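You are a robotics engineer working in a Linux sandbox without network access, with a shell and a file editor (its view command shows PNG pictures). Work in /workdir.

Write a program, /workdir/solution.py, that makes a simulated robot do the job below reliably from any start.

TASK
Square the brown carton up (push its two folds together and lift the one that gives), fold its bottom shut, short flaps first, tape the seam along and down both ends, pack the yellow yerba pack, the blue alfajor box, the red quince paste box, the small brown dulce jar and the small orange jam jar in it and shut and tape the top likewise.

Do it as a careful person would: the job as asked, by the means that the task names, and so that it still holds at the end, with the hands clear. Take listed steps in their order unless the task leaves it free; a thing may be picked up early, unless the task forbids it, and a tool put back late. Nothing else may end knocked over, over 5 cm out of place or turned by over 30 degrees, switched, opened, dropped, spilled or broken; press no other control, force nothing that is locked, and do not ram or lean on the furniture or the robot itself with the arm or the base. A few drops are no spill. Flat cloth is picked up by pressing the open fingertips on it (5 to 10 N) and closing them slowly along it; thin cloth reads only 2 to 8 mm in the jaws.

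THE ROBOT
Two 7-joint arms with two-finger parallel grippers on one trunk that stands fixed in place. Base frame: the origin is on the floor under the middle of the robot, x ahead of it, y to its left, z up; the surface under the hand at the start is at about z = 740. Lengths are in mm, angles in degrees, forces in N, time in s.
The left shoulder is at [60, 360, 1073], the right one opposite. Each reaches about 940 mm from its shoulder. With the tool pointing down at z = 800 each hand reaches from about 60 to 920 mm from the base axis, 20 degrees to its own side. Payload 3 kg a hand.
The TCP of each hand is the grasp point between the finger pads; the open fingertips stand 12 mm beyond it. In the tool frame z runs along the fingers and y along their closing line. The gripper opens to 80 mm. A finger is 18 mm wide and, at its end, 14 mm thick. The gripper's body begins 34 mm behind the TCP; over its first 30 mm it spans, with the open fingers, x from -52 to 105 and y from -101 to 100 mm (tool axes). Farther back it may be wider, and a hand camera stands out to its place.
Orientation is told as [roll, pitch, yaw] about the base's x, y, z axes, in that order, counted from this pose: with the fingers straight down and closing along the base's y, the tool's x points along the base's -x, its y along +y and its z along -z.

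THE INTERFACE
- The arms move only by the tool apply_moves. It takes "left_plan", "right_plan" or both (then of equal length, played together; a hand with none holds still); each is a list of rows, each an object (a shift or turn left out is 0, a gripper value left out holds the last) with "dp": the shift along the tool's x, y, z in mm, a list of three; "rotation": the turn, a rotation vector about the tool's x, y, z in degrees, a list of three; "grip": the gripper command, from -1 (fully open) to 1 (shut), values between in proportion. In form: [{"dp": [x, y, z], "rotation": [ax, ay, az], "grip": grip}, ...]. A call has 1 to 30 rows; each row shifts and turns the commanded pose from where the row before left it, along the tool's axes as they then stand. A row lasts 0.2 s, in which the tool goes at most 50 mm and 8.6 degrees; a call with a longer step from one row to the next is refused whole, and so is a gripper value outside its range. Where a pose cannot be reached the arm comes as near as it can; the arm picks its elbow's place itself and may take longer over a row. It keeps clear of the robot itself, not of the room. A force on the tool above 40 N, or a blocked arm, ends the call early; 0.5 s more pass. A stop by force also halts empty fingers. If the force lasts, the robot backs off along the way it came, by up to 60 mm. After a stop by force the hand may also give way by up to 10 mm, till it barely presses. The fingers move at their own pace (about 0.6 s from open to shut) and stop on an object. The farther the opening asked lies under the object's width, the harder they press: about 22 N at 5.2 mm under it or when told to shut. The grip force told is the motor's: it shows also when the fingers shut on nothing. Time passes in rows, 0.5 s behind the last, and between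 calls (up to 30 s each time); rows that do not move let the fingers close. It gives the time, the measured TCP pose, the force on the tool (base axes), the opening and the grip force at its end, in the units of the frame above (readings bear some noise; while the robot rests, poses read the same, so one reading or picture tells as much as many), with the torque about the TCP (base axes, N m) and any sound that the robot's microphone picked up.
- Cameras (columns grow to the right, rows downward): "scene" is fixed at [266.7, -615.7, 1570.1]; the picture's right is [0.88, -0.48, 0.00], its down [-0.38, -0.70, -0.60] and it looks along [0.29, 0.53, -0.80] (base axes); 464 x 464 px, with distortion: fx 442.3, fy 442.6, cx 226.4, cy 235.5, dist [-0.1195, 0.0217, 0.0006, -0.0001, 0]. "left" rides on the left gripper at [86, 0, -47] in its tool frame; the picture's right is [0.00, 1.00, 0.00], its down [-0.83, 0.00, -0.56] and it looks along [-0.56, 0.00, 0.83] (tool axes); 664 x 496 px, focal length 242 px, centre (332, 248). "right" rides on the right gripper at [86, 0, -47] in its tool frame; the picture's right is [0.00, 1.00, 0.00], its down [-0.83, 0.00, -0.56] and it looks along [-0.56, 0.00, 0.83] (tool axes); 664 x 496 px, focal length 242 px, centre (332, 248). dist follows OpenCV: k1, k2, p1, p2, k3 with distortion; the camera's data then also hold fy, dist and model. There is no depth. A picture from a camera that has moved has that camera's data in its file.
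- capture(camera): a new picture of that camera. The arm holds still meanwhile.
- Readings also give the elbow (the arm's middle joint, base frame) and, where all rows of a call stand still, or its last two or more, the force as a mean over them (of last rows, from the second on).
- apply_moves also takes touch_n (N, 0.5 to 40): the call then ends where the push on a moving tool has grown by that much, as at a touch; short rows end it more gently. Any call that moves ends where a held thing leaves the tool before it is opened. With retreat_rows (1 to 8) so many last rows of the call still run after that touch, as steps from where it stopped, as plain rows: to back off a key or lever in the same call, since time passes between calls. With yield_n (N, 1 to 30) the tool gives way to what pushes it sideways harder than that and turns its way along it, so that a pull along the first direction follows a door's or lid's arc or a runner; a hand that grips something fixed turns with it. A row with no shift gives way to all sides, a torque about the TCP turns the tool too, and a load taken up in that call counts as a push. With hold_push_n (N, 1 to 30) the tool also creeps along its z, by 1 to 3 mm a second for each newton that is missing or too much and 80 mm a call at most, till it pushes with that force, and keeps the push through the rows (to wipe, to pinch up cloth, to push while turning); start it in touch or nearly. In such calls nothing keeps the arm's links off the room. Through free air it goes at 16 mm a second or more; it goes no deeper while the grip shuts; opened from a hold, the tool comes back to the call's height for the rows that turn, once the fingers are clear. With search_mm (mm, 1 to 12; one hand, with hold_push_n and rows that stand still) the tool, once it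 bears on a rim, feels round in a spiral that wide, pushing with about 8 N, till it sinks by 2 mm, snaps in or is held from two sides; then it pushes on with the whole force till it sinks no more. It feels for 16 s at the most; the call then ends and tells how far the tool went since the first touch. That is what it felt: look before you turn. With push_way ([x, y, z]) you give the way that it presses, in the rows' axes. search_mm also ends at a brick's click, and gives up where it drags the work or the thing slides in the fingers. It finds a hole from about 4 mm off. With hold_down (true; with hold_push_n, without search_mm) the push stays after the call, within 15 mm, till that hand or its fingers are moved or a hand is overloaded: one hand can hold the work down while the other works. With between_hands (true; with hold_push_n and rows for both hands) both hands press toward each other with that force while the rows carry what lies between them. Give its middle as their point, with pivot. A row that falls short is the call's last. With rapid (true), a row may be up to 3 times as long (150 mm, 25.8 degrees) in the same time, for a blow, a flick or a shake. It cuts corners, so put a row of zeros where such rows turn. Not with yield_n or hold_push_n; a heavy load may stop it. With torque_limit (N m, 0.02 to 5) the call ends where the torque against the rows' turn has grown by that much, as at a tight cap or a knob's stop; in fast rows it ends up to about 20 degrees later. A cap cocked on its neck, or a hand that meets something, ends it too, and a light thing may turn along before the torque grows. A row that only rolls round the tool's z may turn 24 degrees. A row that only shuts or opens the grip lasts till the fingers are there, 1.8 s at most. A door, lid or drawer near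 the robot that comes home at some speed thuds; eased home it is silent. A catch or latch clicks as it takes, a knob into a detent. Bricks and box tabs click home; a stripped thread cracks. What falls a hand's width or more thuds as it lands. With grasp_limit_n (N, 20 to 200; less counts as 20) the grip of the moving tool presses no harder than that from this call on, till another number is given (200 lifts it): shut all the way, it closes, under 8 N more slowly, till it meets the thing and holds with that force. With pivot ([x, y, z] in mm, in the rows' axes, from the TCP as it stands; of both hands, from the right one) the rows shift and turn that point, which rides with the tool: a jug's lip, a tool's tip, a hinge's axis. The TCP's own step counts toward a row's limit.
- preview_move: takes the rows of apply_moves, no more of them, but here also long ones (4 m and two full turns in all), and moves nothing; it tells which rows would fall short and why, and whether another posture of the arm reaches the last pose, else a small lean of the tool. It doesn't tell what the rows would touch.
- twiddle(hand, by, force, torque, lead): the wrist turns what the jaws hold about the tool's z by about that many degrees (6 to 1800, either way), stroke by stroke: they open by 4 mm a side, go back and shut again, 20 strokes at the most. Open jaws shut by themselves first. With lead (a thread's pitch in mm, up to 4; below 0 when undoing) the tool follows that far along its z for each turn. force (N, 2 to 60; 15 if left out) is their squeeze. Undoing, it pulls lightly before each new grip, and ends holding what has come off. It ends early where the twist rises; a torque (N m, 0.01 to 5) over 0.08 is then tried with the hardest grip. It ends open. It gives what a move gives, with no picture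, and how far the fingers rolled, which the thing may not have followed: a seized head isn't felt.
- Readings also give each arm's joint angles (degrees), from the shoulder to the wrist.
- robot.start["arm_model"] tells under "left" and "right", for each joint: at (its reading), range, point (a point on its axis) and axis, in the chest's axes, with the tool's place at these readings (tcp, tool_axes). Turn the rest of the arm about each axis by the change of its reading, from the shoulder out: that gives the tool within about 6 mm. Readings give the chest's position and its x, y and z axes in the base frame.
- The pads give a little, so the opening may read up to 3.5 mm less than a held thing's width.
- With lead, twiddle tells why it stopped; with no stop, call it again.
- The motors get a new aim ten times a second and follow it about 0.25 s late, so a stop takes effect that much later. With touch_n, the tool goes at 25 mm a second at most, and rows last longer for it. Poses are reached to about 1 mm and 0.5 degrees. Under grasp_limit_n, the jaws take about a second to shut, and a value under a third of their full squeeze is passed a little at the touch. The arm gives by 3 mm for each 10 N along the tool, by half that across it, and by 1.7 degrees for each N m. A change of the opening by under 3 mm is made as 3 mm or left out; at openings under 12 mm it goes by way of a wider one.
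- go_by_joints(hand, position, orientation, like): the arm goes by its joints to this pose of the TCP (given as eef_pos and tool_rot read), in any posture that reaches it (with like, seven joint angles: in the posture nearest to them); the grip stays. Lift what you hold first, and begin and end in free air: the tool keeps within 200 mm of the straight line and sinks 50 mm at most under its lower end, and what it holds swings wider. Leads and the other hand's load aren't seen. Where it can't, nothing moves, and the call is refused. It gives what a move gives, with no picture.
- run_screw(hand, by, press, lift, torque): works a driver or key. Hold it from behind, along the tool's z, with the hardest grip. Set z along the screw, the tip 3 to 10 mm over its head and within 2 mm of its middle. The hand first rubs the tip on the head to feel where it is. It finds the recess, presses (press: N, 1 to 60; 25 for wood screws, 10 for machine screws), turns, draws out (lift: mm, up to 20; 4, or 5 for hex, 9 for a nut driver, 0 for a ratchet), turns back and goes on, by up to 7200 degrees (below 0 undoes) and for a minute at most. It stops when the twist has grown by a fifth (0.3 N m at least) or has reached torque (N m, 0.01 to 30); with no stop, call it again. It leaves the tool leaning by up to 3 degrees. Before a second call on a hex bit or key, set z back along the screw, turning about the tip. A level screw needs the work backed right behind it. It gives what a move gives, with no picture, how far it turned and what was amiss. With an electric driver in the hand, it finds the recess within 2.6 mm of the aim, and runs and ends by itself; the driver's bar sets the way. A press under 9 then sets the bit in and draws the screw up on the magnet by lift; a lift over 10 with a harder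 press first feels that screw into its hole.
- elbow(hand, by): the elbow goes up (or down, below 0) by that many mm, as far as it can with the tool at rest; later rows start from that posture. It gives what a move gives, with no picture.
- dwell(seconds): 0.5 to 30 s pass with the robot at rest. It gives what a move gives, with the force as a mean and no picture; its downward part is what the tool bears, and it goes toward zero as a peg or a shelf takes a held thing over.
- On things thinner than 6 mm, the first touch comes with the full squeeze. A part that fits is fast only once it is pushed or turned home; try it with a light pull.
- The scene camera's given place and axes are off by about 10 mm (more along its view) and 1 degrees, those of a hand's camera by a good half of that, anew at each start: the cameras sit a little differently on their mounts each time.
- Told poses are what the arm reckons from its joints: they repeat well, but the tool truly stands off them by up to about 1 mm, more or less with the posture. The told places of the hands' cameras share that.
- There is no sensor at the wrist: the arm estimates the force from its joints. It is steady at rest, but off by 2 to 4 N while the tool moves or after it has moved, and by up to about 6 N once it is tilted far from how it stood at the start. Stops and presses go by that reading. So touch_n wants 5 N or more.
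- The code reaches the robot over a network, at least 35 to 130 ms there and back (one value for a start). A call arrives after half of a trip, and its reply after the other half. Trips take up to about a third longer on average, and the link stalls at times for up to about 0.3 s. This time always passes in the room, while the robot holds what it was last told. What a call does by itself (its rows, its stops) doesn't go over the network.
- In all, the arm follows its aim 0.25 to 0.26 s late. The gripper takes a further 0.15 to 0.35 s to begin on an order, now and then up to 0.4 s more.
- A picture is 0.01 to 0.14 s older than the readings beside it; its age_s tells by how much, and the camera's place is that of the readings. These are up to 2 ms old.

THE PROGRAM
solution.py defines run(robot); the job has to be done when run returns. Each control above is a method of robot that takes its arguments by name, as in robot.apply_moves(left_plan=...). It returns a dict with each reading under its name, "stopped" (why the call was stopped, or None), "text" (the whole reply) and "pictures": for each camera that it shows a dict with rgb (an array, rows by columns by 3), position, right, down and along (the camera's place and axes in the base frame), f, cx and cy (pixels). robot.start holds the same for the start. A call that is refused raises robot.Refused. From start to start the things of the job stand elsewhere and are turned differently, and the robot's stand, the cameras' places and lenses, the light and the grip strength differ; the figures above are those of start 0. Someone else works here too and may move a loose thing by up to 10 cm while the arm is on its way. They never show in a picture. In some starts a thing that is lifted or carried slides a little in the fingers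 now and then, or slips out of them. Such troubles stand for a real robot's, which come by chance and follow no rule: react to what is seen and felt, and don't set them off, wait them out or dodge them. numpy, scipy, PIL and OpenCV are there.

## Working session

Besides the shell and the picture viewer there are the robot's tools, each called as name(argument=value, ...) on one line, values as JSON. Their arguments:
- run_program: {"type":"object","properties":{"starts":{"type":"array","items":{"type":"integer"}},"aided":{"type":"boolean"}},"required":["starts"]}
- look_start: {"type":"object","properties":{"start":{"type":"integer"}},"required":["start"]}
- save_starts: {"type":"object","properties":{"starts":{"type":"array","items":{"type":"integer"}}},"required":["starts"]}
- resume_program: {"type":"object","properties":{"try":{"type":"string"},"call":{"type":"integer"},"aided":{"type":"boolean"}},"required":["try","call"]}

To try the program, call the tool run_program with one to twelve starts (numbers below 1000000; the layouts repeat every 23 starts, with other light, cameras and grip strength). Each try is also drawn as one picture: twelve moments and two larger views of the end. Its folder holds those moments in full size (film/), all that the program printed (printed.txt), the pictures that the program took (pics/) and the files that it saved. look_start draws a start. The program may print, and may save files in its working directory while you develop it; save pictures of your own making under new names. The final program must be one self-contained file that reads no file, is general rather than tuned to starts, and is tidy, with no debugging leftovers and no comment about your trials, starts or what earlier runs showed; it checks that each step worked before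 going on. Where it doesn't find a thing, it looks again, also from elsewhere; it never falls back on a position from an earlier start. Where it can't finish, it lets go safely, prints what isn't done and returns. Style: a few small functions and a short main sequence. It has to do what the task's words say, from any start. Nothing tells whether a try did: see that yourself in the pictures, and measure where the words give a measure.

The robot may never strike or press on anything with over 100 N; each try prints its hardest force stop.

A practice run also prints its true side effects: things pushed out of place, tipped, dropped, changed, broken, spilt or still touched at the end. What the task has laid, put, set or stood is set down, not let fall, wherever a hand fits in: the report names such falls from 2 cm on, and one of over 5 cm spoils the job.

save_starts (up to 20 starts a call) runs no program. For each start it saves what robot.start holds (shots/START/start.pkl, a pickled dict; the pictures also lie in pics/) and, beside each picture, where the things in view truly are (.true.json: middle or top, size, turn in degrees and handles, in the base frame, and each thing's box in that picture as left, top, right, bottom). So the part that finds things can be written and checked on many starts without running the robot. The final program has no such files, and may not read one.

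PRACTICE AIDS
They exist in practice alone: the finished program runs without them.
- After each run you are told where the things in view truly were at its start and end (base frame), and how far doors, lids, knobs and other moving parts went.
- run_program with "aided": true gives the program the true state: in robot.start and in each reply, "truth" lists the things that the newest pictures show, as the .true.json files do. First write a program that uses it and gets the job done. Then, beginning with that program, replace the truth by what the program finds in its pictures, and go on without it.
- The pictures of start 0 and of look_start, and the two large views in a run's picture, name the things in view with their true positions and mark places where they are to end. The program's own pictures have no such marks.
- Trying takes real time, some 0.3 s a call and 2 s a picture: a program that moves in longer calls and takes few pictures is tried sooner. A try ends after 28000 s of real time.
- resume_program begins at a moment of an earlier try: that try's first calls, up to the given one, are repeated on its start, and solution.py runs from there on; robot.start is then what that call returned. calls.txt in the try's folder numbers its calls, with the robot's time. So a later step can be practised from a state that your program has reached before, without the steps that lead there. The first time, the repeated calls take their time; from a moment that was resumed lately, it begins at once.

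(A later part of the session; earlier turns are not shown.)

```bash
cd /workdir/dev/src; for f in x_dev.py t_square.py t_clamp.py t_gun.py t_pack.py t_top.py t_tape.py; do echo "#### $f"; cat $f; done
```

```text
#### x_dev.py
import json, os
np.set_printoptions(suppress=True, precision=1, linewidth=200)
def truth(rep, name):
    for t in rep.get('truth', []):
        if t['name'] == name: return t
def flaps(rep):
    out = []
    for t in rep.get('truth', []):
        n = t['name']
        if n == 'brown carton': out.append(f"C{[round(x) for x in t['centre']]} y{t['yaw']:.0f} t{t['tilt']}")
        elif n == 'brown carton inside': out.append(f"I{[round(x) for x in t['top']]}")
        elif n in ('brown carton left wall', 'brown carton right wall'): out.append(f"w={t['now']:.0f}")
        elif n.startswith('brown carton') and n.endswith('flap'): out.append(n.split()[3][0].upper() + n.split()[2][0] + f"={t['now']:.0f}")
    return ' '.join(sorted(set(out)))
def say(rig, *a): print(*a, rig.force["left"].round(0), rig.force["right"].round(0), flaps(rig.reply).replace("Bb=90 ", "").replace("Bf=90 ", "").replace("Bl=90 ", "").replace("Br=90 ", ""))
def snap(rig, *cams):
    for c in cams: rep = rig.robot.capture(camera=c)
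    return rep
def world2():
    T = np.eye(4)
    return [block(T, (348, 1148), (-800, 400), (600, 740)), block(place(805, -190, 740, -2) @ ry(36), (0, 150), (-210, 210), (0, 328)),
            block(place(709, 69, 740, -112), (-75, 75), (-140, 135), (0, 75)), block(place(579, -635, 740, 0), (-153, 153), (-62, 62), (0, 58))]
def site_of(rep):
    """True carton frame from its inside."""
    t = truth(rep, 'brown carton inside'); c = truth(rep, 'brown carton')
    return place(*t['top'][:2], 740, wrap(c['yaw'], 180))
_hop = Rig.hop
def _loud_hop(self, hand, q):
    ok = _hop(self, hand, q)
    if not ok: print('REFUSED', hand, self.q['left'].round(), self.q['right'].round(), q.round(), np.round(self.gaps(hand, np.linspace(self.q[hand], q, 4), [])).tolist())
    return ok
Rig.hop = _loud_hop
_move = Rig.move
def _loud_move(self, plan, **k):
    try: return _move(self, plan, **k)
    except Trouble: print('TROUBLE', [l[:260] for l in self.reply['text'].splitlines() if 'short' in l or 'stop' in l][:2], self.q['left'].round(), self.q['right'].round(), [np.round(self.gaps(h, self.q[h][None], [])).ravel().tolist() for h in HANDS]); raise
Rig.move = _loud_move
#### t_square.py
def drag_plan(start, end):
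    press = shift(0, -80, 16.5) @ DOWN
    return [shift(0, 0, 90) @ start @ press, shift(0, 0, 20) @ start @ press, *(blend(start, end, f) @ press for f in np.linspace(0, 1, 5)), shift(0, 0, 90) @ end @ press]
def slid(angle): return 160 * (1 - cos(min(angle, 90)))
def stop_pose(angle, gap=0, up=0):
    """The edges of both left fingertips against the fold that stays on the table."""
    lean = max(3, angle - 58)
    return shift(0, 120 - slid(angle) + gap, 1.9 + 22 * sin(lean) + up) @ rx(-lean) @ rz(-90) @ DOWN @ shift(9, 0, -12)
def straddle(angle, gap=0, up=0):
    """The outer finger of the open right hand behind the fold that rises, the inner one over the wall next to it."""
    press = np.interp(angle, (45, 75, 90, 110, 150), (0.5, 3, 5, 4, -1))
    return shift(0, -120 - slid(angle) - 160 * cos(angle) - gap, 160 * sin(max(angle, 2)) + 3.5 - press + up) @ rx(8) @ DOWN @ shift(0, 40, -12)
def square_plan(flat):
    steps = [(0, 12, 100), (0, 12, 14), (0, 12, 0), (0, -1, 0), (2, -7, 0), (6, -8, 0), (15, -5, 0), (30, -3, 0), (45, -1, 0), (60, 0, 0), (75, 0, 0), (85, 0, 0), (93, 0, 0)]
    left = [stop_pose(*s) for s in steps] + [stop_pose(93, 25, 25), stop_pose(80, 70, 130), stop_pose(70, 170, 230)]
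    right = [straddle(*s) for s in steps] + [straddle(93)] * 3
    return {'left': [flat @ p for p in left], 'right': [flat @ p for p in right]}
#### t_clamp.py
def clamp_pose(half, roll):
    lean = 14 * cos(roll)
    return shift(0, half + 9 * abs(sin(lean))) @ ry(roll) @ rx(lean - 90) @ rz(90) @ DOWN @ shift(0, 0, -12)


def clamp_plan(start, end, size, contact, roll, turn):
    """Clamp a box of this size standing at start, turn it about y, and set it down at end."""
    half, top = size[1] / 2, np.hypot(size[0], size[2]) / 2 + 15 if turn else size[2] / 2 + 5
    low = size[0] / 2 if turn == 90 else size[2] / 2
    stations = [(0, size[2] / 2, 22), (0, size[2] / 2, 6), (0, size[2] / 2, -4.5)]
    stations += [(f, top, -4.5) for f in np.linspace(0, 1, 13)] + [(1, low + 8, -4.5), (1, low - 1, -4.5), (1, low - 1, 22)]
    frames = [blend(start, end, f) @ shift(*apply(shift(0, 0, z) @ ry(turn * f), contact)) for f, z, _ in stations]
    return pair(frames, [clamp_pose(half + gap, roll + turn * f) for f, _, gap in stations])
def score(plan, blocks):
    return [round(best_chain(h, plan[h], blocks)[0]) for h in plan], [round(hand_gap(plan[h], blocks)) for h in plan]
#### t_gun.py
GRASP = shift(-45, -17, 0) @ DOWN
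GUN_BALLS = [np.array([*apply(inv(GRASP), b[:3]), b[3]]) for b in
             [(-138, -17, 0, 20), (-100, -17, 0, 20), (35, 9, 0, 60), (95, -20, 0, 42), (135, -42, 0, 36)]]
def roller(a, z, tilt): return shift(a, 0, z) @ ry(90 - tilt) @ rx(90) @ shift(-141.5, 50.5, 0) @ GRASP
def carton_block(site, size=(247, 167, 184)): return block(site, (-size[0] / 2, size[0] / 2), (-size[1] / 2, size[1] / 2), (0, size[2]))
def clamp(rig, plan, W, here, opening=70):
    rig.grip(HANDS, opening)
    for hand in HANDS:
        rig.travel(hand, [shift(0, 0, 130) @ plan[hand][0]] + plan[hand], W + [here], W)
    rig.move(part(plan, 0, 2)); say(rig, 'near')
    rig.move(part(plan, 2, 3), step=3); say(rig, 'clamped')
    rig.move(part(plan, 3, 4), step=15); say(rig, 'lifted')
    rig.move(part(plan, 4, 10), step=25, turn=5); say(rig, 'half')
    rig.move(part(plan, 10, -2), step=25, turn=5); say(rig, 'turned')
    rig.move(part(plan, -2, -1), step=3); say(rig, 'down')
    rig.move(part(plan, -1), step=6); say(rig, 'free')
    rig.nudge(HANDS, (0, 0, 130))
#### t_pack.py
def best(hand, options, blocks, load=()):
    return max(options, key=lambda poses: min(best_chain(hand, poses, blocks, load)[0], 30))
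def pinch_slide(rig, start, end, top, W):
    def plan(cam):
        hold = shift(0, 81.75, top - 18) @ rz(cam) @ DOWN
        return [shift(0, 0, 60) @ start @ hold] + [blend(start, end, f) @ hold for f in np.linspace(0, 1, 9)] + [shift(0, 0, 60) @ end @ hold]
    poses = best('left', [plan(0), plan(180)], W)
    rig.grip(['left'], 40); rig.travel('left', poses, W + [carton_block(start, (247, 167, top))], W)
    rig.move({'left': poses[1:2]}, step=20); rig.grip(['left'], 0, 20); rig.move({'left': poses[2:-1]}, step=15); rig.grip(['left'], 30); rig.move({'left': poses[-1:]})
def spread_pose(r, angle, hinge=103):
    """A fingertip on the inside of the left long flap, which leans out by the angle."""
    return shift(0, 81.75, hinge) @ rx(-angle) @ shift(0, -2, r) @ rx(angle - 8) @ rz(-90) @ DOWN @ shift(-9, 0, -12)
def spread(rig, site, W, most):
    plan = pair(site, [shift(0, 80, 90) @ spread_pose(58, -12), shift(0, 0, 50) @ spread_pose(58, -12)] + [spread_pose(58, a) for a in (-12, *np.linspace(0, most, 6))])
    rig.grip(HANDS, 50)
    for hand in HANDS: rig.travel(hand, plan[hand], W + [carton_block(site)], W)
    rig.move(part(plan, 1, 3), step=20)
    for k in range(3, 9): rig.move(part(plan, k, k + 1), step=7); say(rig, 'spread', k)
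    rig.move(pair(site, [spread_pose(58, most / 2), spread_pose(58, 5), shift(0, 0, 90) @ spread_pose(58, 5)]), step=15); say(rig, 'left')
ITEMS = {'yellow yerba pack': (115, 55, 60), 'blue alfajor box': (110, 52, 52), 'red quince paste box': (75, 32, 45), 'small brown dulce jar': (51, 51, 68), 'small orange jam jar': (51, 51, 68)}
def slot(site, x, y, z, tilt, side=1):
    """A frame in the carton with x across it (the camera looks from y = side) and its underside swung to +x."""
    return site @ shift(x, y, z) @ ry(-tilt) @ rz(-90 * side)
def where(rig, site, name):
    t = truth(rig.reply, name)
    return (apply(inv(site), t['centre']).round(0), round(wrap(t['yaw'] - heading(site), 180)), t['tilt']) if t else None
def pack(rig, site, W, name, item, x, tilt, options, shove=()):
    L, w, h = ITEMS[name]; hand = 'left'; depth = 6 if L > 100 else 4
    z = 3.5 + (h - depth) * cos(tilt) + w / 2 * abs(sin(tilt))
    found = []
    for y, pitch, side in options:
        hold = ry(pitch) @ DOWN
        way = [slot(site, 0, y, 290, 0, side) @ hold, slot(site, 0, y, 120, 0, side) @ hold, slot(site, x, y, z + 12, tilt, side) @ hold, slot(site, x, y, z - 4, tilt, side) @ hold]
        m = best_chain(hand, way, W)[0]
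        for a in (0, 180) if L > w else range(0, 360, 30):
            for lean in (0, 6, -6, 12, -12) if L > w else (0,):
                grasp = item @ rz(a) @ shift(0, 0, -depth - abs(lean) / 4) @ rx(lean) @ hold
                poses = [grasp @ shift(0, 0, -60), grasp, shift(-20, 10, 110) @ grasp]
                found.append((min(m, best_chain(hand, poses, W[:2])[0], 20) - abs(lean) / 2 - abs(pitch - options[0][1]) / 10, a, lean, y, pitch, side, poses, way, hold))
    m, a, lean, y, pitch, side, poses, way, hold = max(found, key=lambda f: f[0]); print(name, round(m), a, lean, y, pitch, side)
    C = [block(site, (-124, 124), (-128, 128), (0, 184))]
    rig.grip([hand], min(w + 20, 80)); rig.travel(hand, poses, W + C, W[:2] + C)
    rig.move({hand: poses[1:2]}, step=20); rig.grip([hand], 0, 20); o = rig.opening[hand]
    rig.move({hand: poses[2:]}, step=20); t = truth(rig.reply, name); print('lifted', o, rig.opening[hand], t and (apply(inv(rig.pose[hand] @ inv(hold)), t['centre']).round(0), t['tilt']))
    rig.load[hand] = [np.array([*apply(inv(hold), (s * (L - w) / 2, 0, depth - h / 2)), 40]) for s in (-1, 0, 1)]
    rig.travel(hand, way, W + C, W)
    rig.move({hand: way[1:3]}, step=20, turn=4)
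    rig.move({hand: way[3:]}, step=3, touch_n=6); say(rig, 'down', round(rig.pose[hand][2, 3] - 740 - z), where(rig, site, name))
    rig.grip([hand], w + 8); rig.load[hand] = ()
    rig.move({hand: [rig.aim[hand] @ shift(0, 0, -25), slot(site, x / 2, y, h + 40, 0, side) @ hold]}, step=15); say(rig, 'free', where(rig, site, name))
    if shove:
        (x0, t0, z0), (x1, t1, z1), opening = shove; hold = ry(12) @ DOWN; y = -8 * side
        rig.grip([hand], 0)
        rig.move({hand: [slot(site, x0, y, h + 30, t0, side) @ hold, slot(site, x0, y, z0, t0, side) @ hold]}, step=10); say(rig, 'behind', where(rig, site, name))
        rig.move({hand: [slot(site, x1, y, z1, t1, side) @ hold]}, step=5, turn=4); say(rig, 'shoved', where(rig, site, name))
        if opening:
            rig.grip([hand], opening / 2); rig.grip([hand], opening); say(rig, 'pushed', where(rig, site, name), rig.opening[hand]); rig.grip([hand], 40)
    rig.move({hand: [slot(site, 0, y, 120, 0, side) @ hold, slot(site, 0, y, 240, 0, side) @ hold]})
    rep = rig.robot.capture(camera=hand); print(where(rig, site, name), flaps(rep))
    return place(*(np.array(truth(rep, 'brown carton left top flap')['centre']) + truth(rep, 'brown carton right top flap')['centre'])[:2] / 2, 740, truth(rep, 'brown carton')['yaw'])
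#### t_top.py
def on_flap(half, hinge, r, angle, across=0):
    """A point on the outside of the flap hinged at y = half, folded in by the angle."""
    return shift(across, half, hinge) @ rx(angle) @ shift(0, 2, r) @ rx(-angle)
def end_push(r, angle, lean, cam, hinge, across=0):
    """The inner finger of the open hand on a short flap (frame: y towards that end, camera towards x = cam)."""
    return on_flap(121.5, hinge, r, angle, across) @ rx(-lean) @ rz(90 + 90 * cam) @ DOWN @ shift(0, 0, -11) @ rz(90 + 90 * cam) @ shift(0, 50, 0) @ rz(-90 - 90 * cam)
def side_push(r, angle, hinge, lean=30):
    k = np.clip((angle - 30) / 60, 0, 1)
    return on_flap(81.75, hinge, r, angle) @ rx(-lean) @ rz(-90) @ DOWN @ shift(9 - 16 * k, 0, -11)
def bridge(r, angle, cam, hinge, across=50, pitch=22):
    """The outer finger of the open hand on a short flap, the other one reaching over the middle."""
    return on_flap(121.5, hinge, r, angle, across * cam) @ shift(0, -41 - 6 * angle / 90, 0) @ rz(90 + 90 * cam) @ ry(pitch) @ DOWN @ shift(8, 0, -11)
def arms_gap(chains):
    n = max(len(c) for c in chains.values()); P = {}
    for h, c in chains.items(): P[h] = balls(h, c[np.linspace(0, len(c) - 1, n).round().astype(int)])
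    return (norm(P['left'][0][:, :, None] - P['right'][0][:, None]) - P['left'][1][:, None] - P['right'][1]).min()
#### t_tape.py
def tape_way(top):
    """Gun poses in the carton's frame: up the far end, along the seam, down the near end, and the cut."""
    stations = [(175, top + 30, 0), (150, top - 54, 0), (128, top - 54, 0), (128, top - 3, 0)]
    stations += [(120 + 8 * cos(a), top - 3 + 13.5 * sin(a), 0) for a in (30, 60, 90)] + [(40, top + 10.5, 0), (-110, top + 10.5, 36)]
    stations += [(-120 - 9 * sin(a), top - 3 + 13.5 * cos(a), 40 + a / 6) for a in (0, 30, 60, 90)]
    stations += [(-129, top - 54, 55), (-131, top - 54, 36), (-165, top - 54, 36), (-175, top + 20, 36)]
    return [roller(*s) for s in stations]
def hold_way(top, along):
    return [shift(along, 0, top + z) @ DOWN for z in (110, 50, 4)]
def tape(rig, site, top, W):
    C = [block(site, (-124, 124), (-84, 84), (0, top + 50))]
    way = [site @ p for p in tape_way(top)]; first, second = ([site @ p for p in hold_way(top, a)] for a in (-80, 65))
    rig.grip(['left'], 80); rig.travel('left', first, W + C, W)
    rig.move({'left': first[1:]}, step=8); say(rig, 'held')
    rig.travel('right', way, W + C, W)
    def run(a, b, **k): print(a, rig.move({'right': way[a:b]}, **k).count('rip'), end=' '); say(rig, rig.reply['text'].count('snap'))
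    run(1, 2, step=20); run(2, 3, step=3); run(3, 4, step=5); run(4, 7, step=3); run(7, 8, step=8)
    aside = site @ shift(-60, 190, top + 90) @ DOWN
    rig.move({'left': [first[1], aside]}, step=20)
    run(8, 9, step=8, turn=3)
    rig.travel('left', second, W + C, W); rig.move({'left': second[1:]}, step=8); say(rig, 'held')
    run(9, 13, step=3, turn=3); run(13, 14, step=5); run(14, 15, turn=2); run(15, 17, step=10)
    rig.move({'left': second[:1]})
def look(rig, hand, eye, target, W):
    z = unit(np.array(target, float) - eye); x = unit(np.cross(z, [0, 0, 1.])); want = np.eye(4); want[:3] = np.column_stack([-x, -np.cross(z, x), z, eye])
    cam = np.eye(4); cam[:3, :3] = Rotation.from_matrix(np.array([[0, 1, 0], [-0.83, 0, -0.56], [-0.56, 0, 0.83]]).T).as_matrix(); cam[:3, 3] = 86, 0, -47
    rig.travel(hand, [want @ inv(cam)], W); return rig.robot.capture(camera=hand)
```

```bash
cd /workdir/dev/src; for f in e20a.py e20d.py e20e.py e20f.py e21a.py e21b.py e21c.py e21d.py e21e.py e21f.py e21h.py e21k.py e22a.py e22b.py; do echo "#### $f"; cat $f; done
```

```text
#### e20a.py
def wall(rig):
    c = truth(rig.reply, 'brown carton'); w = [t for t in rig.reply['truth'] if t['name'] in ('brown carton left wall', 'brown carton right wall')]
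    return (c and (c['centre'], c['yaw'], c['tilt'])), w and w[0]['now'], rig.force['left'].round(0), rig.force['right'].round(0)
def run(robot):
    rig = Rig(robot); W = world2()
    def flat_now(): c = truth(rig.reply, 'brown carton'); return place(*c['centre'][:2], 740, c['yaw'] + 90)
    flat = flat_now(); goal = place(530, -215, 740, 8)
    way = drag_plan(flat, goal); rig.travel('right', way, W); rig.move({'right': way[1:2]}, step=25); rig.move({'right': way[2:3]}, step=4)
    rig.move({'right': way[3:-1]}, step=12, turn=3); rig.move({'right': way[-1:]}); print('dragged', *wall(rig))
    flat = flat_now(); lift, upright = lift_plan(flat), raise_plan(flat)
    over = [flat @ straddle(a, 2.5) for a in (100, 110, 125, 140, 150)]; back = [flat @ straddle(a, 0) for a in (130, 110)] + [flat @ straddle(100, -8, 15), flat @ straddle(95, -90, 30)]
    print(score(lift, W[1:]), score(upright, W[1:]), score({'right': over + back}, W))
    rig.grip(['left'], 50); rig.grip(['right'], 60)
    for h in HANDS: rig.travel(h, lift[h], W)
    rig.move(part(lift, 1, 2), step=25)
    for k in range(2, 13): rig.move(part(lift, k, k + 1), step=5); k in (3, 4, 5, 6, 9, 12) and print(k, *wall(rig))
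    rig.move(part(lift, 13)); C = [block(flat, (-130, 130), (-340, 40), (0, 110))]
    rig.travel('left', upright['left'], W + C, W); rig.travel('right', upright['right'] + over + back, W + C, W)
    rig.move(part(upright, 1, 2), step=25); rig.move(part(upright, 2, 3), step=6); print('on', *wall(rig))
    for k in range(3, 10): rig.move(part(upright, k, k + 1), step=6); k > 5 and print(k, *wall(rig))
    rig.move(part(upright, 10), step=20); print('clear', *wall(rig))
    for p in over: rig.move({'right': [p]}, step=6); print(*wall(rig))
    rig.move({'right': back}, step=10); rig.rest(5); print('rest', *wall(rig)); rig.rest(25); print('rest', *wall(rig))
    snap(rig, 'left', 'right', 'scene')
#### e20d.py
def wall(rig):
    c = truth(rig.reply, 'brown carton'); w = [t for t in rig.reply['truth'] if t['name'] in ('brown carton left wall', 'brown carton right wall')]
    return (c and ([round(v) for v in c['centre']], round(c['yaw']), c['tilt'])), w and w[0]['now'], rig.force['left'].round(0), rig.force['right'].round(0)
def run(robot):
    rig = Rig(robot); W = world2()
    def flat_now(): c = truth(rig.reply, 'brown carton'); return place(*c['centre'][:2], 740, c['yaw'] + 90)
    flat = flat_now(); plan = square_plan(flat)
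    over = [flat @ straddle(a) for a in (100, 110, 125, 140, 148)]; back = [flat @ straddle(a, 0, 2.5) for a in (130, 110)] + [flat @ straddle(100, 0, 10), flat @ straddle(95, 0, 90)]
    rig.move(part(plan, 1, 2), step=25)
    for k in range(2, 13): rig.move(part(plan, k, k + 1), step=5); k > 3 and print(k, *wall(rig))
    rig.move(part(plan, 13), step=20); print('clear', *wall(rig))
    for p in over: rig.move({'right': [p]}, step=6); print(*wall(rig))
    rig.move({'right': back}, step=10); print('rest', *wall(rig)); rig.rest(25); print('rest', *wall(rig))
    snap(rig, 'left', 'right', 'scene')
#### e20e.py
def wall(rig):
    c = truth(rig.reply, 'brown carton'); w = [t for t in rig.reply['truth'] if t['name'] in ('brown carton left wall', 'brown carton right wall')]
    return (c and ([round(v) for v in c['centre']], round(c['yaw']), c['tilt'])), w and w[0]['now'], rig.force['right'].round(0)
def run(robot):
    rig = Rig(robot); flat = place(530, -196, 740, 4) @ shift(0, -4, 0)
    for hold in (0, 30, 120):
        rig.move({'right': [flat @ straddle(a) for a in (125, 128, 131)]}, step=4); print(*wall(rig))
        for _ in range(hold // 30): rig.rest(30)
        rig.move({'right': [flat @ straddle(a, 0, 2.5) for a in (120, 110, 100, 90)] + [flat @ straddle(80, 0, 8), flat @ straddle(75, 10, 10)]}, step=8); print('rest', *wall(rig)); rig.rest(20); print('rest', *wall(rig))
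        if hold < 120: rig.move({'right': [flat @ straddle(75, 10, 8), flat @ straddle(78)] + [flat @ straddle(a) for a in (85, 93, 100, 110)]}, step=5); print(*wall(rig))
    rig.nudge(['right'], (0, 0, 100))
#### e20f.py
def run(robot):
    rig = Rig(robot); W = world2(); start = place(539, -344, 740, 4) @ shift(0, -20, 0); site = place(520, -220, 740, -5)
    plan = clamp_plan(start, site, (260, 247, 167), (0, 0, 32), -45, 90); print(score(plan, W))
    rig.nudge(['right'], (0, 0, 50))
    clamp(rig, plan, W, block(start, (-130, 130), (-135, 135), (0, 167)))
    rep = snap(rig, 'left', 'right', 'scene'); c = truth(rep, 'brown carton'); print(flaps(rep))
    t = {n: truth(rep, 'brown carton ' + n + ' wall') for n in ('left', 'back', 'right')}
    print({k: v and v['centre'] for k, v in t.items()})
    site = site @ shift(0, 0, 0)
    st = [(60, -30, 30), (55, 0, 30), (55, 15, 30), (55, 30, 30), (48, 50, 30), (48, 70, 30), (48, 90, 30), (45, 120, 30), (42, 130, 25), (38, 140, 20), (35, 150, 15)]
    P = [end_push(r, a, l, 1, 179, -10) for r, a, l in st]; P.insert(0, shift(0, 0, 110) @ P[0])
    plan = pair(site, P); back = pair(site, P[-2:5:-1] + [shift(0, 30, 110) @ P[5]]); print(score(plan, W))
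    rig.grip(HANDS, 80)
    for h in HANDS: rig.travel(h, plan[h], W + [block(site, (-100, 100), (-130, 130), (0, 260))], W)
    rig.move(part(plan, 1, 2), step=25)
    for k in range(2, 12): rig.move(part(plan, k, k + 1), step=6); k in (3, 5, 8, 11) and say(rig, k)
    rig.move(back, step=10); print(flaps(snap(rig, 'left', 'scene')))
#### e21a.py
def run(robot):
    rig = Rig(robot); W = world2(); site = place(536, -187, 740, 35)
    rig.load['right'] = GUN_BALLS
    rig.nudge(['left'], (0, 0, 80)); rig.nudge(['right'], (-15, -10, 100))
    home = place(579, -635, 769, 0) @ GRASP
    rig.travel('right', [shift(0, 0, 120) @ home, home], W[:3] + [carton_block(site)], W[:3]); say(rig, 'over home')
    rig.move({'right': [shift(0, 0, 15) @ home]}); rig.move({'right': [shift(0, 0, -8) @ home]}, step=4, touch_n=6); say(rig, 'set', rig.pose['right'][:3, 3])
    rig.grip(['right'], 60); rig.load['right'] = (); rig.nudge(['right'], (0, 0, 100))
    print(truth(snap(rig, 'right'), 'red tape gun'))
    size = (247, 167, 184); site2 = place(536, -210, 740, 12)
    clamp(rig, clamp_plan(site, site2, size, (0, 0, 22), -120, 0), W, carton_block(site))
    snap(rig, 'scene')
    clamp(rig, clamp_plan(site2, site2, size, (0, 0, 15), -180, 180), W, carton_block(site2))
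    print(flaps(snap(rig, 'left', 'right', 'scene')))
#### e21b.py
def cp(half, roll, lean):
    return shift(0, half + 9 * abs(sin(lean))) @ ry(roll) @ rx(lean - 90) @ rz(90) @ DOWN @ shift(0, 0, -12)
def run(robot):
    rig = Rig(robot); W = world2(); site = place(503, -217, 740, 12)
    for lean, sq in ((5, 4.5), (10, 4.5), (13, 4.5), (16, 4.5), (20, 4.5), (20, 8), (30, 4.5), (45, 4.5)):
        def go(z, gap, **k): rig.move(pair(site @ shift(0, 0, z), [cp(83.5 + gap, 0, lean)]), **k)
        go(125, 15); go(125, -sq, step=4); f = rig.force['left'][1]
        go(150, -sq, step=8); print(lean, sq, round(f), rig.force['left'].round(0), truth(rig.reply, 'brown carton')['centre'], end=' | ')
        go(125, -sq, step=8); print(rig.force['left'].round(0)); go(125, 15, step=8)
#### e21c.py
def run(robot):
    rig = Rig(robot); W = world2(); site = place(503, -217, 740, 12); size = (247, 167, 184)
    plan = clamp_plan(site, place(520, -250, 740, 12), size, (0, 0, 6), -180, 180); print(score(plan, W))
    clamp(rig, plan, W, carton_block(site))
    print(flaps(snap(rig, 'left', 'right', 'scene')))
#### e21d.py
def run(robot):
    rig = Rig(robot); W = world2(); site = place(521, -251, 740, 12)
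    rig.nudge(['left'], (0, 120, 100))
    def at(x, y, z): return site @ shift(x, y, z) @ rz(-90) @ DOWN     # camera towards +y
    rig.travel('right', [at(0, -33, 240), at(0, -33, 45)], W + [carton_block(site)], W)
    rig.grip(['right'], 50)
    def go(x, y, z, step=5):
        rig.move({'right': [at(x, y, z)]}, step=step); c = truth(rig.reply, 'brown carton')
        print(x, y, z, apply(inv(site), c['centre']).round(1), c['yaw'], c['tilt'], rig.force['right'].round(0), flaps(rig.reply).split('748]')[-1])
    snap(rig, 'right')
    go(0, -33, 170, 10); go(0, -33, 130); go(0, -33, 90); snap(rig, 'right', 'scene'); go(0, -33, 45)
    snap(rig, 'right')
    for y in (-45, -55, -60): go(0, y, 45, 3)
    for y in (-35, -25, -20): go(0, y, 45, 3)
    go(0, -32, 45)
    for x in (15, 25, 30): go(x, -32, 45, 3)
    for x in (0, -15, -25): go(x, -32, 45, 3)
#### e21e.py
def run(robot):
    rig = Rig(robot); W = world2()
    rig.nudge(['right'], (0, 0, 200))
    P = np.array([520, -20, 1100.])
    rig.travel('right', [shift(*P) @ shift(0, -120, 0) @ DOWN], W)
    # left camera looks along -y at the right hand's side
    cam = np.eye(4); cam[:3, :3] = np.array([[0, 1, 0], [-0.83, 0, -0.56], [-0.56, 0, 0.83]]).T; cam[:3, :3] = Rotation.from_matrix(cam[:3, :3]).as_matrix(); cam[:3, 3] = 86, 0, -47
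    want = np.eye(4); want[:3, :3] = np.array([[1, 0, 0], [0, 0, 1], [0, -1, 0]]).T; want[:3, 3] = P + [-20, 200, 80]
    rig.travel('left', [want @ inv(cam)], W)
    snap(rig, 'left'); print(rig.pose['right'].round(2))
    for a in (45, 90):
        rig.move({'right': [shift(*P) @ shift(0, -120, 0) @ rz(a) @ DOWN]}); snap(rig, 'left')
#### e21f.py
def run(robot):
    rig = Rig(robot); W = world2(); site = place(521, -251, 740, 12)
    rig.nudge(['left'], (0, 120, 100))
    rig.grip(['right'], 0)
    def at(x, y, z, yaw): return site @ shift(x, y, z) @ rz(yaw) @ DOWN
    for name, yaw, ds in (('back', 90, (20, 28, 34, 40, 46, 50, 54)), ('side', 0, (60, 92, 98, 103)), ('cam', -90, (28, 40, 60, 80, 95, 102, 108))):
        for d in ds:
            y = -83.5 - d
            if d == ds[0]: rig.travel('right', [at(0, y, 260, yaw), at(0, y, 60, yaw)], W + [carton_block(site)], W)
            rig.move({'right': [at(0, y, 170, yaw)]})
            rig.move({'right': [at(0, y, 60, yaw)]}, step=4, touch_n=6)
            c = truth(rig.reply, 'brown carton'); f = flaps(rig.reply)
            print(name, d, round(924 - rig.pose['right'][2, 3], 1), rig.force['right'].round(0), apply(inv(site), c['centre']).round(0) if c else '', f[f.find('Tb'):][:5])
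            rig.move({'right': [at(0, y, 170, yaw)]})
        rig.move({'right': [at(0, y, 260, yaw)]})
#### e21h.py
def run(robot):
    rig = Rig(robot); W = world2(); site = place(523.5, -194.5, 740, 15)
    P = {'yellow yerba pack': (721, 64), 'blue alfajor box': (806, 29), 'red quince paste box': (596, 115), 'small brown dulce jar': (671, 140), 'small orange jam jar': (632, 44)}
    B = [(-8, 12, 1), (0, 25, 1)]
    S = [(-38, -22, B, ((0, 0, 46), (-12, -8, 46), 80)), (24, 10, B, ((-22, -10, 50), (14, 0, 44), 70)), (-24, -10, B, ((10, 0, 41), (-12, 0, 41), 0)),
         (15, 0, [(-30, -5, 1)]), (15, 0, [(30, 25, 1)])]
    for (name, p), s in zip(P.items(), S):
        site = pack(rig, site, W, name, place(*p, 745 + ITEMS[name][2], -112), *s)
#### e21k.py
def run(robot):
    rig = Rig(robot); W = world2(); W.pop(2); site = place(504, -200.5, 740, 15); C = [block(site, (-124, 124), (-128, 128), (0, 184))]
    far, near = site @ rz(-90), site @ rz(90)
    st = [(-18, -18, 66, -8), (0, 0, 66, -8), (20, 20, 64, -3), (40, 40, 60, 2), (40, 70, 52, 8), (40, 97, 45, 12), (65, 97, 45, 12), (88, 97, 45, 12)]
    plan = {'left': [far @ bridge(70 + 3 * max(a, 0) / 90, a, -1, 99, 50, 6) for a, _, _, _ in st],
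            'right': [near @ end_push(r, b, lean, -1, 99, -12) for _, b, r, lean in st]}
    for h in plan: plan[h].insert(0, shift(0, 0, 70) @ plan[h][0])
    away = [site @ shift(x, y, z) @ inv(site) @ plan['right'][-1] for x, y, z in ((-10, -5, 30), (-20, -55, 75), (-20, -150, 115))]
    B = [site @ rz(180) @ side_push(68, a, 103, 42) for a in (-50, -30, -10, 10, 30, 45)]; B.insert(0, shift(0, -20, 90) @ B[0])
    B2 = [site @ rz(180) @ side_push(r, a, 103, 42) for r, a in ((60, 70), (50, 85), (48, 95))]
    A = [site @ side_push(r, a, 103, 42) for r, a in ((68, -50), (68, -30), (68, 0), (68, 30), (58, 60), (50, 85), (48, 95))]
    out = [site @ shift(0, y, z) @ inv(site) @ plan['left'][-1] for y, z in ((10, 50), (80, 130))] + [shift(0, 0, 90) @ A[0]]
    print(score({'right': plan['right'] + away, 'left': plan['left'] + out + A}, W), score({'right': B + B2}, W))
    rig.grip(HANDS, 80)
    rig.travel('left', plan['left'] + out + A, W + C, W); rig.travel('right', plan['right'] + away, W + C, W)
    rig.move(part(plan, 1, 2), step=20)
    rig.move(part(plan, 2), step=7); say(rig, 'short')
    rig.move({'right': away}, step=10); say(rig, 'let go')
    rig.grip(['right'], 50); rig.travel('right', B + B2, W + C, W)
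    rig.move({'right': B[1:]}, step=8); say(rig, 'B'); snap(rig, 'left', 'scene')
    rig.move({'left': out}, step=12); say(rig, 'out')
    rig.move({'right': B2}, step=8); say(rig, 'B shut')
    rig.grip(['left'], 50); rig.move({'left': A}, step=8); say(rig, 'A')
    rig.move(pair(site, [side_push(48, a, 103, 42) for a in (70, 50, 30)] + [shift(0, 60, 100) @ side_push(58, 20, 103, 42)]), step=12); say(rig, 'free')
    print(flaps(snap(rig, 'scene')))
    home = place(580, -635, 769, 0) @ GRASP; C = [block(site, (-124, 124), (-84, 84), (0, 160))]
    rig.grip(['right'], 55); rig.travel('right', [shift(0, 0, 90) @ home, home], W + C, W[:2])
    rig.move({'right': [home]}, step=15); rig.grip(['right'], 0); rig.nudge(['right'], (0, 0, 120)); rig.load['right'] = GUN_BALLS; W.pop()
    tape(rig, site, 104.75, W)
    rig.travel('right', [shift(0, 0, 120) @ home, home], W + C, W)
    for e, t in (((-270, 130, 200), (-120, 0, 70)), ((0, 120, 330), (0, 0, 100)), ((250, 140, 200), (120, 0, 70))):
        rep = look(rig, 'left', apply(site, e), apply(site, t), W + C)
    print(flaps(rep))
#### e22a.py
def run(robot):
    rig = Rig(robot); W = world2(); W.pop(2); W.pop(); site = place(504, -200.5, 740, 15); top = 104.75; rig.load['right'] = GUN_BALLS
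    C = [block(site, (-124, 124), (-84, 84), (0, top + 50))]
    first, second = ([site @ p for p in hold_way(top, a)] for a in (-80, 65)); rig.aim['left'] = first[-1]
    def go(a, z, t, step=4, turn=3):
        h = rig.move({'right': [site @ roller(a, top + z, t)]}, step=step, turn=turn)
        p = apply(inv(site) @ rig.pose['right'] @ inv(GRASP), (141.5, -50.5, 0)); g = truth(rig.reply, 'red tape gun')
        print(round(a), round(z), round(t), '|', round(p[0], 1), round(p[2] - top, 1), (inv(site)[:3, :3] @ rig.force['right']).round()[::2], rig.opening['right'], h[6:])
    go(140, -58, 0); go(126, -58, 0, 3)
    for z in (-45, -30, -15, -3): go(126, z, 0)
    for a in (45, 90): go(120 + 6 * cos(a), -3 + 13 * sin(a), 0, 3)
    go(40, 10, 0, 8)
    rig.move({'left': [first[1], site @ shift(-60, 190, top + 90) @ DOWN]}, step=20)
    go(-110, 9, 36, 8)
    rig.travel('left', second, W + C, W); rig.move({'left': second[1:]}, step=8)
    for a in (0, 45, 90): go(-118 - 6 * sin(a), -4 + 13 * cos(a), 40 + a / 6, 3)
    for z in (-15, -30, -45, -60): go(-124, z, 55)
    for t in (48, 43, 38): go(-127, -60, t)
    go(-165, -60, 38); go(-175, 20, 38, 20)
    rig.move({'left': second[:1]})
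    home = place(580, -635, 769, 0) @ GRASP
    rig.travel('right', [shift(0, 0, 120) @ home, home], W + C, W)
    for e, t in (((-270, 130, 200), (-120, 0, 70)), ((250, 140, 200), (120, 0, 70))):
        rep = look(rig, 'left', apply(site, e), apply(site, t), W + C)
    print(flaps(rep))
#### e22b.py
def run(robot):
    rig = Rig(robot); W = world2(); W.pop(2); W.pop(); site = place(504, -200.5, 740, 15); top = 104.75; rig.load['right'] = GUN_BALLS
    C = [block(site, (-124, 124), (-84, 84), (0, top + 50))]
    first, second = ([site @ p for p in hold_way(top, a)] for a in (-80, 65)); rig.aim['left'] = first[-1]
    def go(a, z, t, step=4, turn=3):
        h = rig.move({'right': [site @ roller(a, top + z, t)]}, step=step, turn=turn)
        p = apply(inv(site) @ rig.pose['right'] @ inv(GRASP), (141.5, -50.5, 0)); g = truth(rig.reply, 'red tape gun')
        print(round(a), round(z), round(t), '|', round(p[0], 1), round(p[2] - top, 1), (inv(site)[:3, :3] @ rig.force['right']).round()[::2], rig.opening['right'], h[6:])
    rig.aim['left'] = second[-1]
    go(-122, 9, 42); go(-134, 6, 48); go(-139, -6, 55); go(-125, -8, 55)
    for z in (-20, -33, -46, -60): go(-125, z, 55)
    for t in (48, 43, 38): go(-127, -60, t)
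    go(-165, -60, 38); go(-175, 20, 38, 20)
    rig.move({'left': second[:1]})
    home = place(580, -635, 769, 0) @ GRASP
    rig.travel('right', [shift(0, 0, 120) @ home, home], W + C, W)
    for e, t in (((-270, 130, 200), (-120, 0, 70)),):
        rep = look(rig, 'left', apply(site, e), apply(site, t), W + C)
    print(flaps(rep))
```

```bash
cd /workdir/dev; for f in p0.py p1.py p4.py k8.py k9.py lay.py v.py; do echo "#### $f"; cat $f; done; ls ../runs | tr '\n' ' '
```

```text
#### p0.py
import sys,json,glob,time,pickle,numpy as np,cv2
SRC='/workdir/dev/src/'
for f in ('a_base','b_cam','c_things'): exec(open(SRC+f+'.py').read())
np.set_printoptions(suppress=True,precision=1,linewidth=200)
from cam import load
from lay import things
def layout(s):
    T=things(s); T.update(json.load(open(f'/workdir/runs/034_start{s}/T.json'))); return T
LENS=np.eye(4); LENS[:3,:3]=np.array([[0,1,0],[-cos(34),0,-sin(34)],[-sin(34),0,cos(34)]]).T; LENS[:3,3]=86,0,-47
def views_of(d,cams,opening=80,pat='*'):
    V=[]
    for f in sorted(glob.glob(d+f'/pics/{pat}.png')):
        if 'scene' in f or '/000_' in f: continue
        v=View(cams[f.split('_')[-1][:-4]],load(f)); tool=v.told@inv(LENS); o=opening/2
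        v.hidden=v.cover([apply(tool,np.vstack([box((-11,11),(s*(o-3),s*(o+17)),[14]),box((-13,15),(s*(o-3),s*(o+30)),[-38])])) for s in (-1,1)]+[apply(tool,box((-20,0),(-100,100),(-36,-34)))])
        V.append(v)
    return V
NAMES={'yerba pack':'yellow yerba pack','alfajor box':'blue alfajor box','quince box':'red quince paste box','dulce jar':'small brown dulce jar','jam jar':'small orange jam jar'}
def draw(v,parts,im=None,col=(0,255,255)):
    im=v.rgb.copy() if im is None else im
    for p in parts: cv2.polylines(im,[cv2.convexHull((8*v.project(p)).clip(-1e5,1e5).astype(np.int32))],True,col,1,cv2.LINE_AA,3)
    return im
#### p1.py
from p0 import *
M={}
for s in range(12):
    cams={h:Camera() for h in HANDS}; V=views_of(f'/workdir/runs/034_start{s}',cams); calibrate(V,list(cams.values())); M[s]={h:(c.mount,c.gain) for h,c in cams.items()}
pickle.dump(M,open('mounts034.pkl','wb'))
#### p4.py
from p0 import *
M=pickle.load(open('mounts034.pkl','rb'))
NAMES.update(gun='red tape gun',tray='green parts tray')
for s in map(int,sys.argv[1:]):
    cams={h:Camera() for h in HANDS}
    for h in HANDS: cams[h].mount,cams[h].gain=M[s][h]
    V=views_of(f'/workdir/runs/034_start{s}',cams); T=layout(s); t0=time.time()
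    lines=box(range(120,600,2),range(-700,300,20),[TABLE]).reshape(240,-1,3)
    prof=sum(pick(v.likeness('pale'),v.project(lines)) for v in V).mean(1); edge=120+2*(np.argmax(prof[6:]-prof[:-6])+3)
    area=box(range(edge-20,edge+780,6),range(-950,450,6),[0])[:,:2]; out=f'{s} e{edge}'
    P,sh,q=locate(V,'card',tube_parts,np.eye(4),area,(2,)); t=T['brown carton']; found=[apply(P,p) for p in tube_parts(*sh)]
    out+=f" | flat {P[0,3]-t['centre'][0]:.1f} {P[1,3]-t['centre'][1]:.1f} {wrap(heading(P)-t['yaw']-90):.1f} a{sh[0]:.1f} q{q:.2f}"
    for n,(c,parts,bulk) in THINGS.items():
        P,_,q=locate(V,c,lambda:parts,np.eye(4),area); t=T.get(NAMES.get(n)); found+=[apply(P,p) for p in parts]
        if t: out+=f" | {n[:3]} {P[0,3]-t['centre'][0]:.1f} {P[1,3]-t['centre'][1]:.1f} "+('' if 'jar' in n else f"{wrap(heading(P)-t['yaw'],360 if n=='gun' else 180):.1f} ")+f"q{q:.2f}"
        else: out+=f' | {n[:3]} {P[0,3]:.0f} {P[1,3]:.0f} {heading(P):.0f} q{q:.2f}'
        for v in V: v.hidden|=v.cover([apply(P@f,box(*e)) for f,*e in bulk])
    print(out.replace('q0.','q'))
    cv2.imwrite('a.png',np.vstack([np.hstack([draw(v,found+[box([edge],(-800,400),[740])],np.where(v.hidden[...,None],v.rgb//2,v.rgb)) for v in V[k:k+2]]) for k in (0,4)])[:,:,::-1])
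#### k8.py
import sys,json,numpy as np
for f in ('a_base','t_clamp','t_square'): exec(open(f'/workdir/dev/src/{f}.py').read())
from lay import things
np.set_printoptions(suppress=True,precision=1,linewidth=200)
ITEMS=['yellow yerba pack','blue alfajor box','red quince paste box','small brown dulce jar','small orange jam jar']
def layout(s):
    T=things(s)
    try: T.update(json.load(open(f'/workdir/runs/034_start{s}/T.json')))
    except Exception: pass
    return T
def fr(t,z=740): return place(*t['centre'][:2],z,t['yaw'])
def obst(T):
    B=[]
    for n in ITEMS+['green parts tray']:
        if n in T:
            t=T[n]; a,b,c=np.array(t['size'])/2
            B.append(block(fr(t),(-a,a),(-b,b),(0,t['foot_top_z'][1]-740)))
    g=fr(T['red tape gun'])
    B+=[block(g,(-153,-20),(-30,-4),(0,45)),block(g,(-19,89),(-45,63),(0,58)),block(g,(80,153),(-63,10),(0,58))]
    return B
if __name__=='__main__':
  for s in range(12):
    T=layout(s); B=obst(T); c=T['brown carton']; L=T['carton leaflet']
    if s==0: print(L, [k for k in T if 'carton' not in k])
    foot=L['centre'][0]-96
    B.append(block(place(foot,L['centre'][1],740,0)@ry(36),(0,150),(-210,210),(0,328)))
    P=square_plan(np.eye(4)); loc=np.vstack([apply(p,HAND_BALLS[:,:3]) for h in P for p in P[h][1:13]]); rad=np.tile(HAND_BALLS[:,3],24)
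    out=np.array([(x,y,5) for x in np.linspace(-130,130,14) for y in np.linspace(-280,120,21) if abs(x)==130 or y in(-280,120)],float)
    res=[]
    for x in range(int(foot-420),int(foot-130),15):
        for y in range(-320,-60,10):
            for yaw in range(-30,31,10):
                F=place(x,y,740,yaw)
                g=min(clearance(apply(F,loc),rad,B),clearance(apply(F,out),np.zeros(len(out)),B))
                res.append((round(float(g)),x,y,yaw))
    res.sort(reverse=True); r=[q for q in res if q[1]>foot-330]
    print(s,round(foot),c['centre'][:2],c['yaw']+90,res[0],r[0],max(q for q in r if abs(q[3])<=10))
#### k9.py
exec(open('k8.py').read().split("if __name__")[0])
for f in ('x_dev','t_gun','t_top'): exec(open(f'/workdir/dev/src/{f}.py').read())
W=world2()
for x,y,yaw in ((540,-360,4),(540,-300,4),(450,-330,0),(600,-400,0),(540,-400,-30),(540,-330,30),(680,-330,20)):
    out=[]
    for roll in (-90,-60,-45,-20,0):
        p=clamp_plan(place(x,y,740,yaw),place(520,-230,740,-10),(260,247,167),(0,0,32),roll,90)
        out.append([round(best_chain(h,p[h],W[:1])[0]) for h in p])
    print(x,y,yaw,out)
for x in (480,540,600):
  for y in (-100,-200,-300):
    out=[]
    for e in (50,60,70,80,90,100):
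        s=place(x,y,740,e-90); r=[]
        for cam in (1,-1):
            p=pair(s,[end_push(r_,a,l,cam,179,-10) for r_,a,l in ((60,-30,30),(55,30,30),(48,90,30),(45,120,30),(35,150,15))])
            r.append(min(round(best_chain(h,p[h],W[:1])[0]) for h in p))
        out.append(r)
    print(x,y,out)
#### lay.py
import json,glob,numpy as np,cv2,os
def things(s):
    T={}
    for f in glob.glob(f'/workdir/shots/{s}/pics/*.true.json'):
        for t in json.load(open(f))['things']: T[t['name']]=t
    f=f'/workdir/runs/006_start{s}/T.json'
    if os.path.exists(f):
        J=json.load(open(f))
        for t in (J.values() if isinstance(J,dict) else J): T.setdefault(t['name'],t)
    return T
if __name__=='__main__':
    tiles=[]
    for s in range(23):
        T=things(s); im=np.full((250,330,3),255,np.uint8)
        def px(p): return (int(round((450-p[1])/4)),int(round((1050-p[0])/4)))
        def rect(c,yaw,x0,x1,y0,y1,col):
            a=np.radians(yaw);u=np.array([np.cos(a),np.sin(a)]);v=np.array([-u[1],u[0]])
            cv2.polylines(im,[np.array([px(np.array(c[:2])+u*x+v*y) for x,y in ((x0,y0),(x1,y0),(x1,y1),(x0,y1))])],True,col,1)
        for x in range(200,1001,200): cv2.line(im,px((x,450)),px((x,-900)),(230,230,230))
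        cv2.line(im,px((0,0)),px((1100,0)),(230,230,230))
        for y in (360,-360): cv2.circle(im,px((60,y)),15,(0,0,0),1)
        row=[s]
        for n,t in T.items():
            if n=='brown carton': rect(t['centre'],t['yaw'],-120,280,-130,130,(0,80,160)); row.append(('C',t['centre'][:2],t['yaw']))
            elif n in('green parts tray','carton leaflet','red tape gun','yellow yerba pack','blue alfajor box','red quince paste box','small brown dulce jar','small orange jam jar'):
                a,b=t['size'][:2]; rect(t['centre'],t['yaw'],-a/2,a/2,-b/2,b/2,{'g':(0,150,0),'c':(150,0,150),'r':(0,0,255)}.get(n[0],(200,100,0)))
                if n in('carton leaflet',): row.append((n[:3],t['centre'][:2],t['yaw']))
        cv2.putText(im,str(s),(3,14),0,0.5,(0,0,0),1); cv2.rectangle(im,(0,0),(329,249),(0,0,0)); tiles.append(im)
    tiles.append(np.zeros_like(im))
    cv2.imwrite('/workdir/dev/a.png',np.vstack([np.hstack(tiles[i:i+4]) for i in range(0,24,4)]))
#### v.py
#!/usr/bin/env python3
"""v.py out cols scale files... ; file spec: path[:x0,y0,x1,y1][@r]"""
import sys,cv2,numpy as np,os
out,cols,sc=sys.argv[1],int(sys.argv[2]),float(sys.argv[3])
ims=[]
for f in sys.argv[4:]:
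    rot=f.endswith('@r'); f=f[:-2] if rot else f
    box=None
    if ':' in f: f,b=f.split(':'); box=[int(x) for x in b.split(',')]
    im=cv2.imread(f)
    if box: im=im[box[1]:box[3],box[0]:box[2]]
    if rot: im=im[::-1,::-1]
    im=cv2.resize(np.ascontiguousarray(im),None,fx=sc,fy=sc,interpolation=cv2.INTER_CUBIC if sc>1 else cv2.INTER_AREA)
    cv2.putText(im,os.path.basename(f)[:-4],(3,14),0,0.5,(0,255,255),1)
    ims.append(im)
H=max(i.shape[0] for i in ims);W=max(i.shape[1] for i in ims)
ims=[cv2.copyMakeBorder(i,0,H-i.shape[0],0,W-i.shape[1],0) for i in ims]
while len(ims)%cols: ims.append(np.zeros_like(ims[0]))
cv2.imwrite(out,np.vstack([np.hstack(ims[r:r+cols]) for r in range(0,len(ims),cols)]))
002_start1 004_start0 005_start19 006_start0 006_start1 006_start10 006_start11 006_start2 006_start3 006_start4 006_start5 006_start6 006_start7 006_start8 006_start9 007_start2 008_start2 009_start2 009_start25 009_start48 010_start2 011_start2 012_start2 013_start2 014_start2 015_start2 016_start2 017_start2 018_start2 019_start2 020_start2 021_start2 022_start2 023_start2 024_start2 025_start2 026_start2 027_start2 028_start2 029_start2 030_start2 031_start2 032_start2 033_start2 034_start0 034_start1 034_start10 034_start11 034_start2 034_start3 034_start4 034_start5 034_start6 034_start7 034_start8 034_start9 035_start2 036_start2 037_start2 038_start2 039_start2 040_start2 041_start2 042_start2 043_start2 044_start2 045_start2 046_start2 047_start2 048_start2 049_start2 050_start2 051_start2 052_start2 053_start2 054_start2 055_start2 056_start2 057_start2 058_start2 059_start2 060_start2 061_start2 062_start2 063_start2 064_start2 065_start2 066_start2 
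```

```bash
cd /workdir/dev; python3 lay.py; cp a.png b.png; ls ../runs/066_start2 ../runs/066_start2/pics ../runs/055_start2/pics ../runs/034_start2/pics; ./v.py a.png 3 0.9 ../start0/pics/000_scene.png ../start0/pics/000_left.png ../start0/pics/000_right.png; cat ../runs/034_start2/solution.py 2>/dev/null | tail -30
```

```text
../runs/034_start2/pics:
000_left.json
000_left.png
000_right.json
000_right.png
000_scene.json
000_scene.png
002_left.json
002_left.png
003_right.json
003_right.png
004_scene.json
004_scene.png
006_left.json
006_left.png
007_right.json
007_right.png
010_left.json
010_left.png
011_right.json
011_right.png
013_left.json
013_left.png
014_right.json
014_right.png

../runs/055_start2/pics:
440_left.json
440_left.png
457_left.json
457_left.png
458_scene.json
458_scene.png
465_scene.json
465_scene.png
516_left.json
516_left.png
521_left.json
521_left.png
526_left.json
526_left.png

../runs/066_start2:
calls.txt
film
film.png
pics
printed.txt
solution.py

../runs/066_start2/pics:
091_left.json
091_left.png
092_right.json
092_right.png
093_scene.json
093_scene.png
127_left.json
127_left.png
128_scene.json
128_scene.png
    t = truth(rep, 'red tape gun')
    return t and f"G{t['centre']} y{t['yaw']} t{t['tilt']} h{t.get('handles')} " + str({k: v for k, v in t.items() if k not in ('name','centre','yaw','tilt','handles','size','foot_top_z')})
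ROLLER = np.array([141.5, -50.5, 0])

def best_q(h, p, R, near=None):
    Q, E, W = postures(h, p, R)
    sc = np.minimum(margin(Q), 35) + 0.03 * (E[:, 2] - 1073) - 0.1 * np.abs(Q[:, 2]) - 0.05 * np.abs(Q[:, 0])
    if near is not None: sc = sc - 0.05 * np.abs(Q - near).max(1)
    return Q[np.argmax(sc)]
def joints_to(g, h, p, R, like=None):
    like = best_q(h, p, R) if like is None else like
    rep = g.take(g.r.go_by_joints(hand=h, position=[float(x) for x in p], orientation=[float(x) for x in R2rpy(R)], like=[float(x) for x in like]))
    g.aim[h] = (np.array(p, float), R) if not rep['stopped'] else g.pose(h)
    if rep['stopped']: print('  STOP', rep['stopped'])
    return rep
def names(rep): return [t['name'] for t in rep.get('truth', [])]
def view(cam,yaw,pitch):
    R=turn(Z,yaw)@turn([0,1,0],pitch)@R0
    return np.array(cam,float)-R@np.array([86,0,-47.]),R
V={'right':[((400,-300,1250),0,15),((560,-600,1200),90,10),((540,-130,1200),-70,0),((380,-330,1130),20,-10)],
   'left':[((400,200,1250),0,15),((580,20,1200),70,0),((600,400,1200),-90,10),((380,180,1130),-30,-10)]}
def run(robot):
    g = Rig(robot); T = {}
    def note(rep):
        for t in rep.get('truth', []): T[t['name']] = t
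    note(robot.start)
    for k in range(4):
        g.move(left=view(*V['left'][k]), right=view(*V['right'][k]))
        for c in ('left', 'right') + (('scene',) if k == 0 else ()): note(robot.capture(camera=c))
    json.dump(T, open('T.json', 'w'))
```

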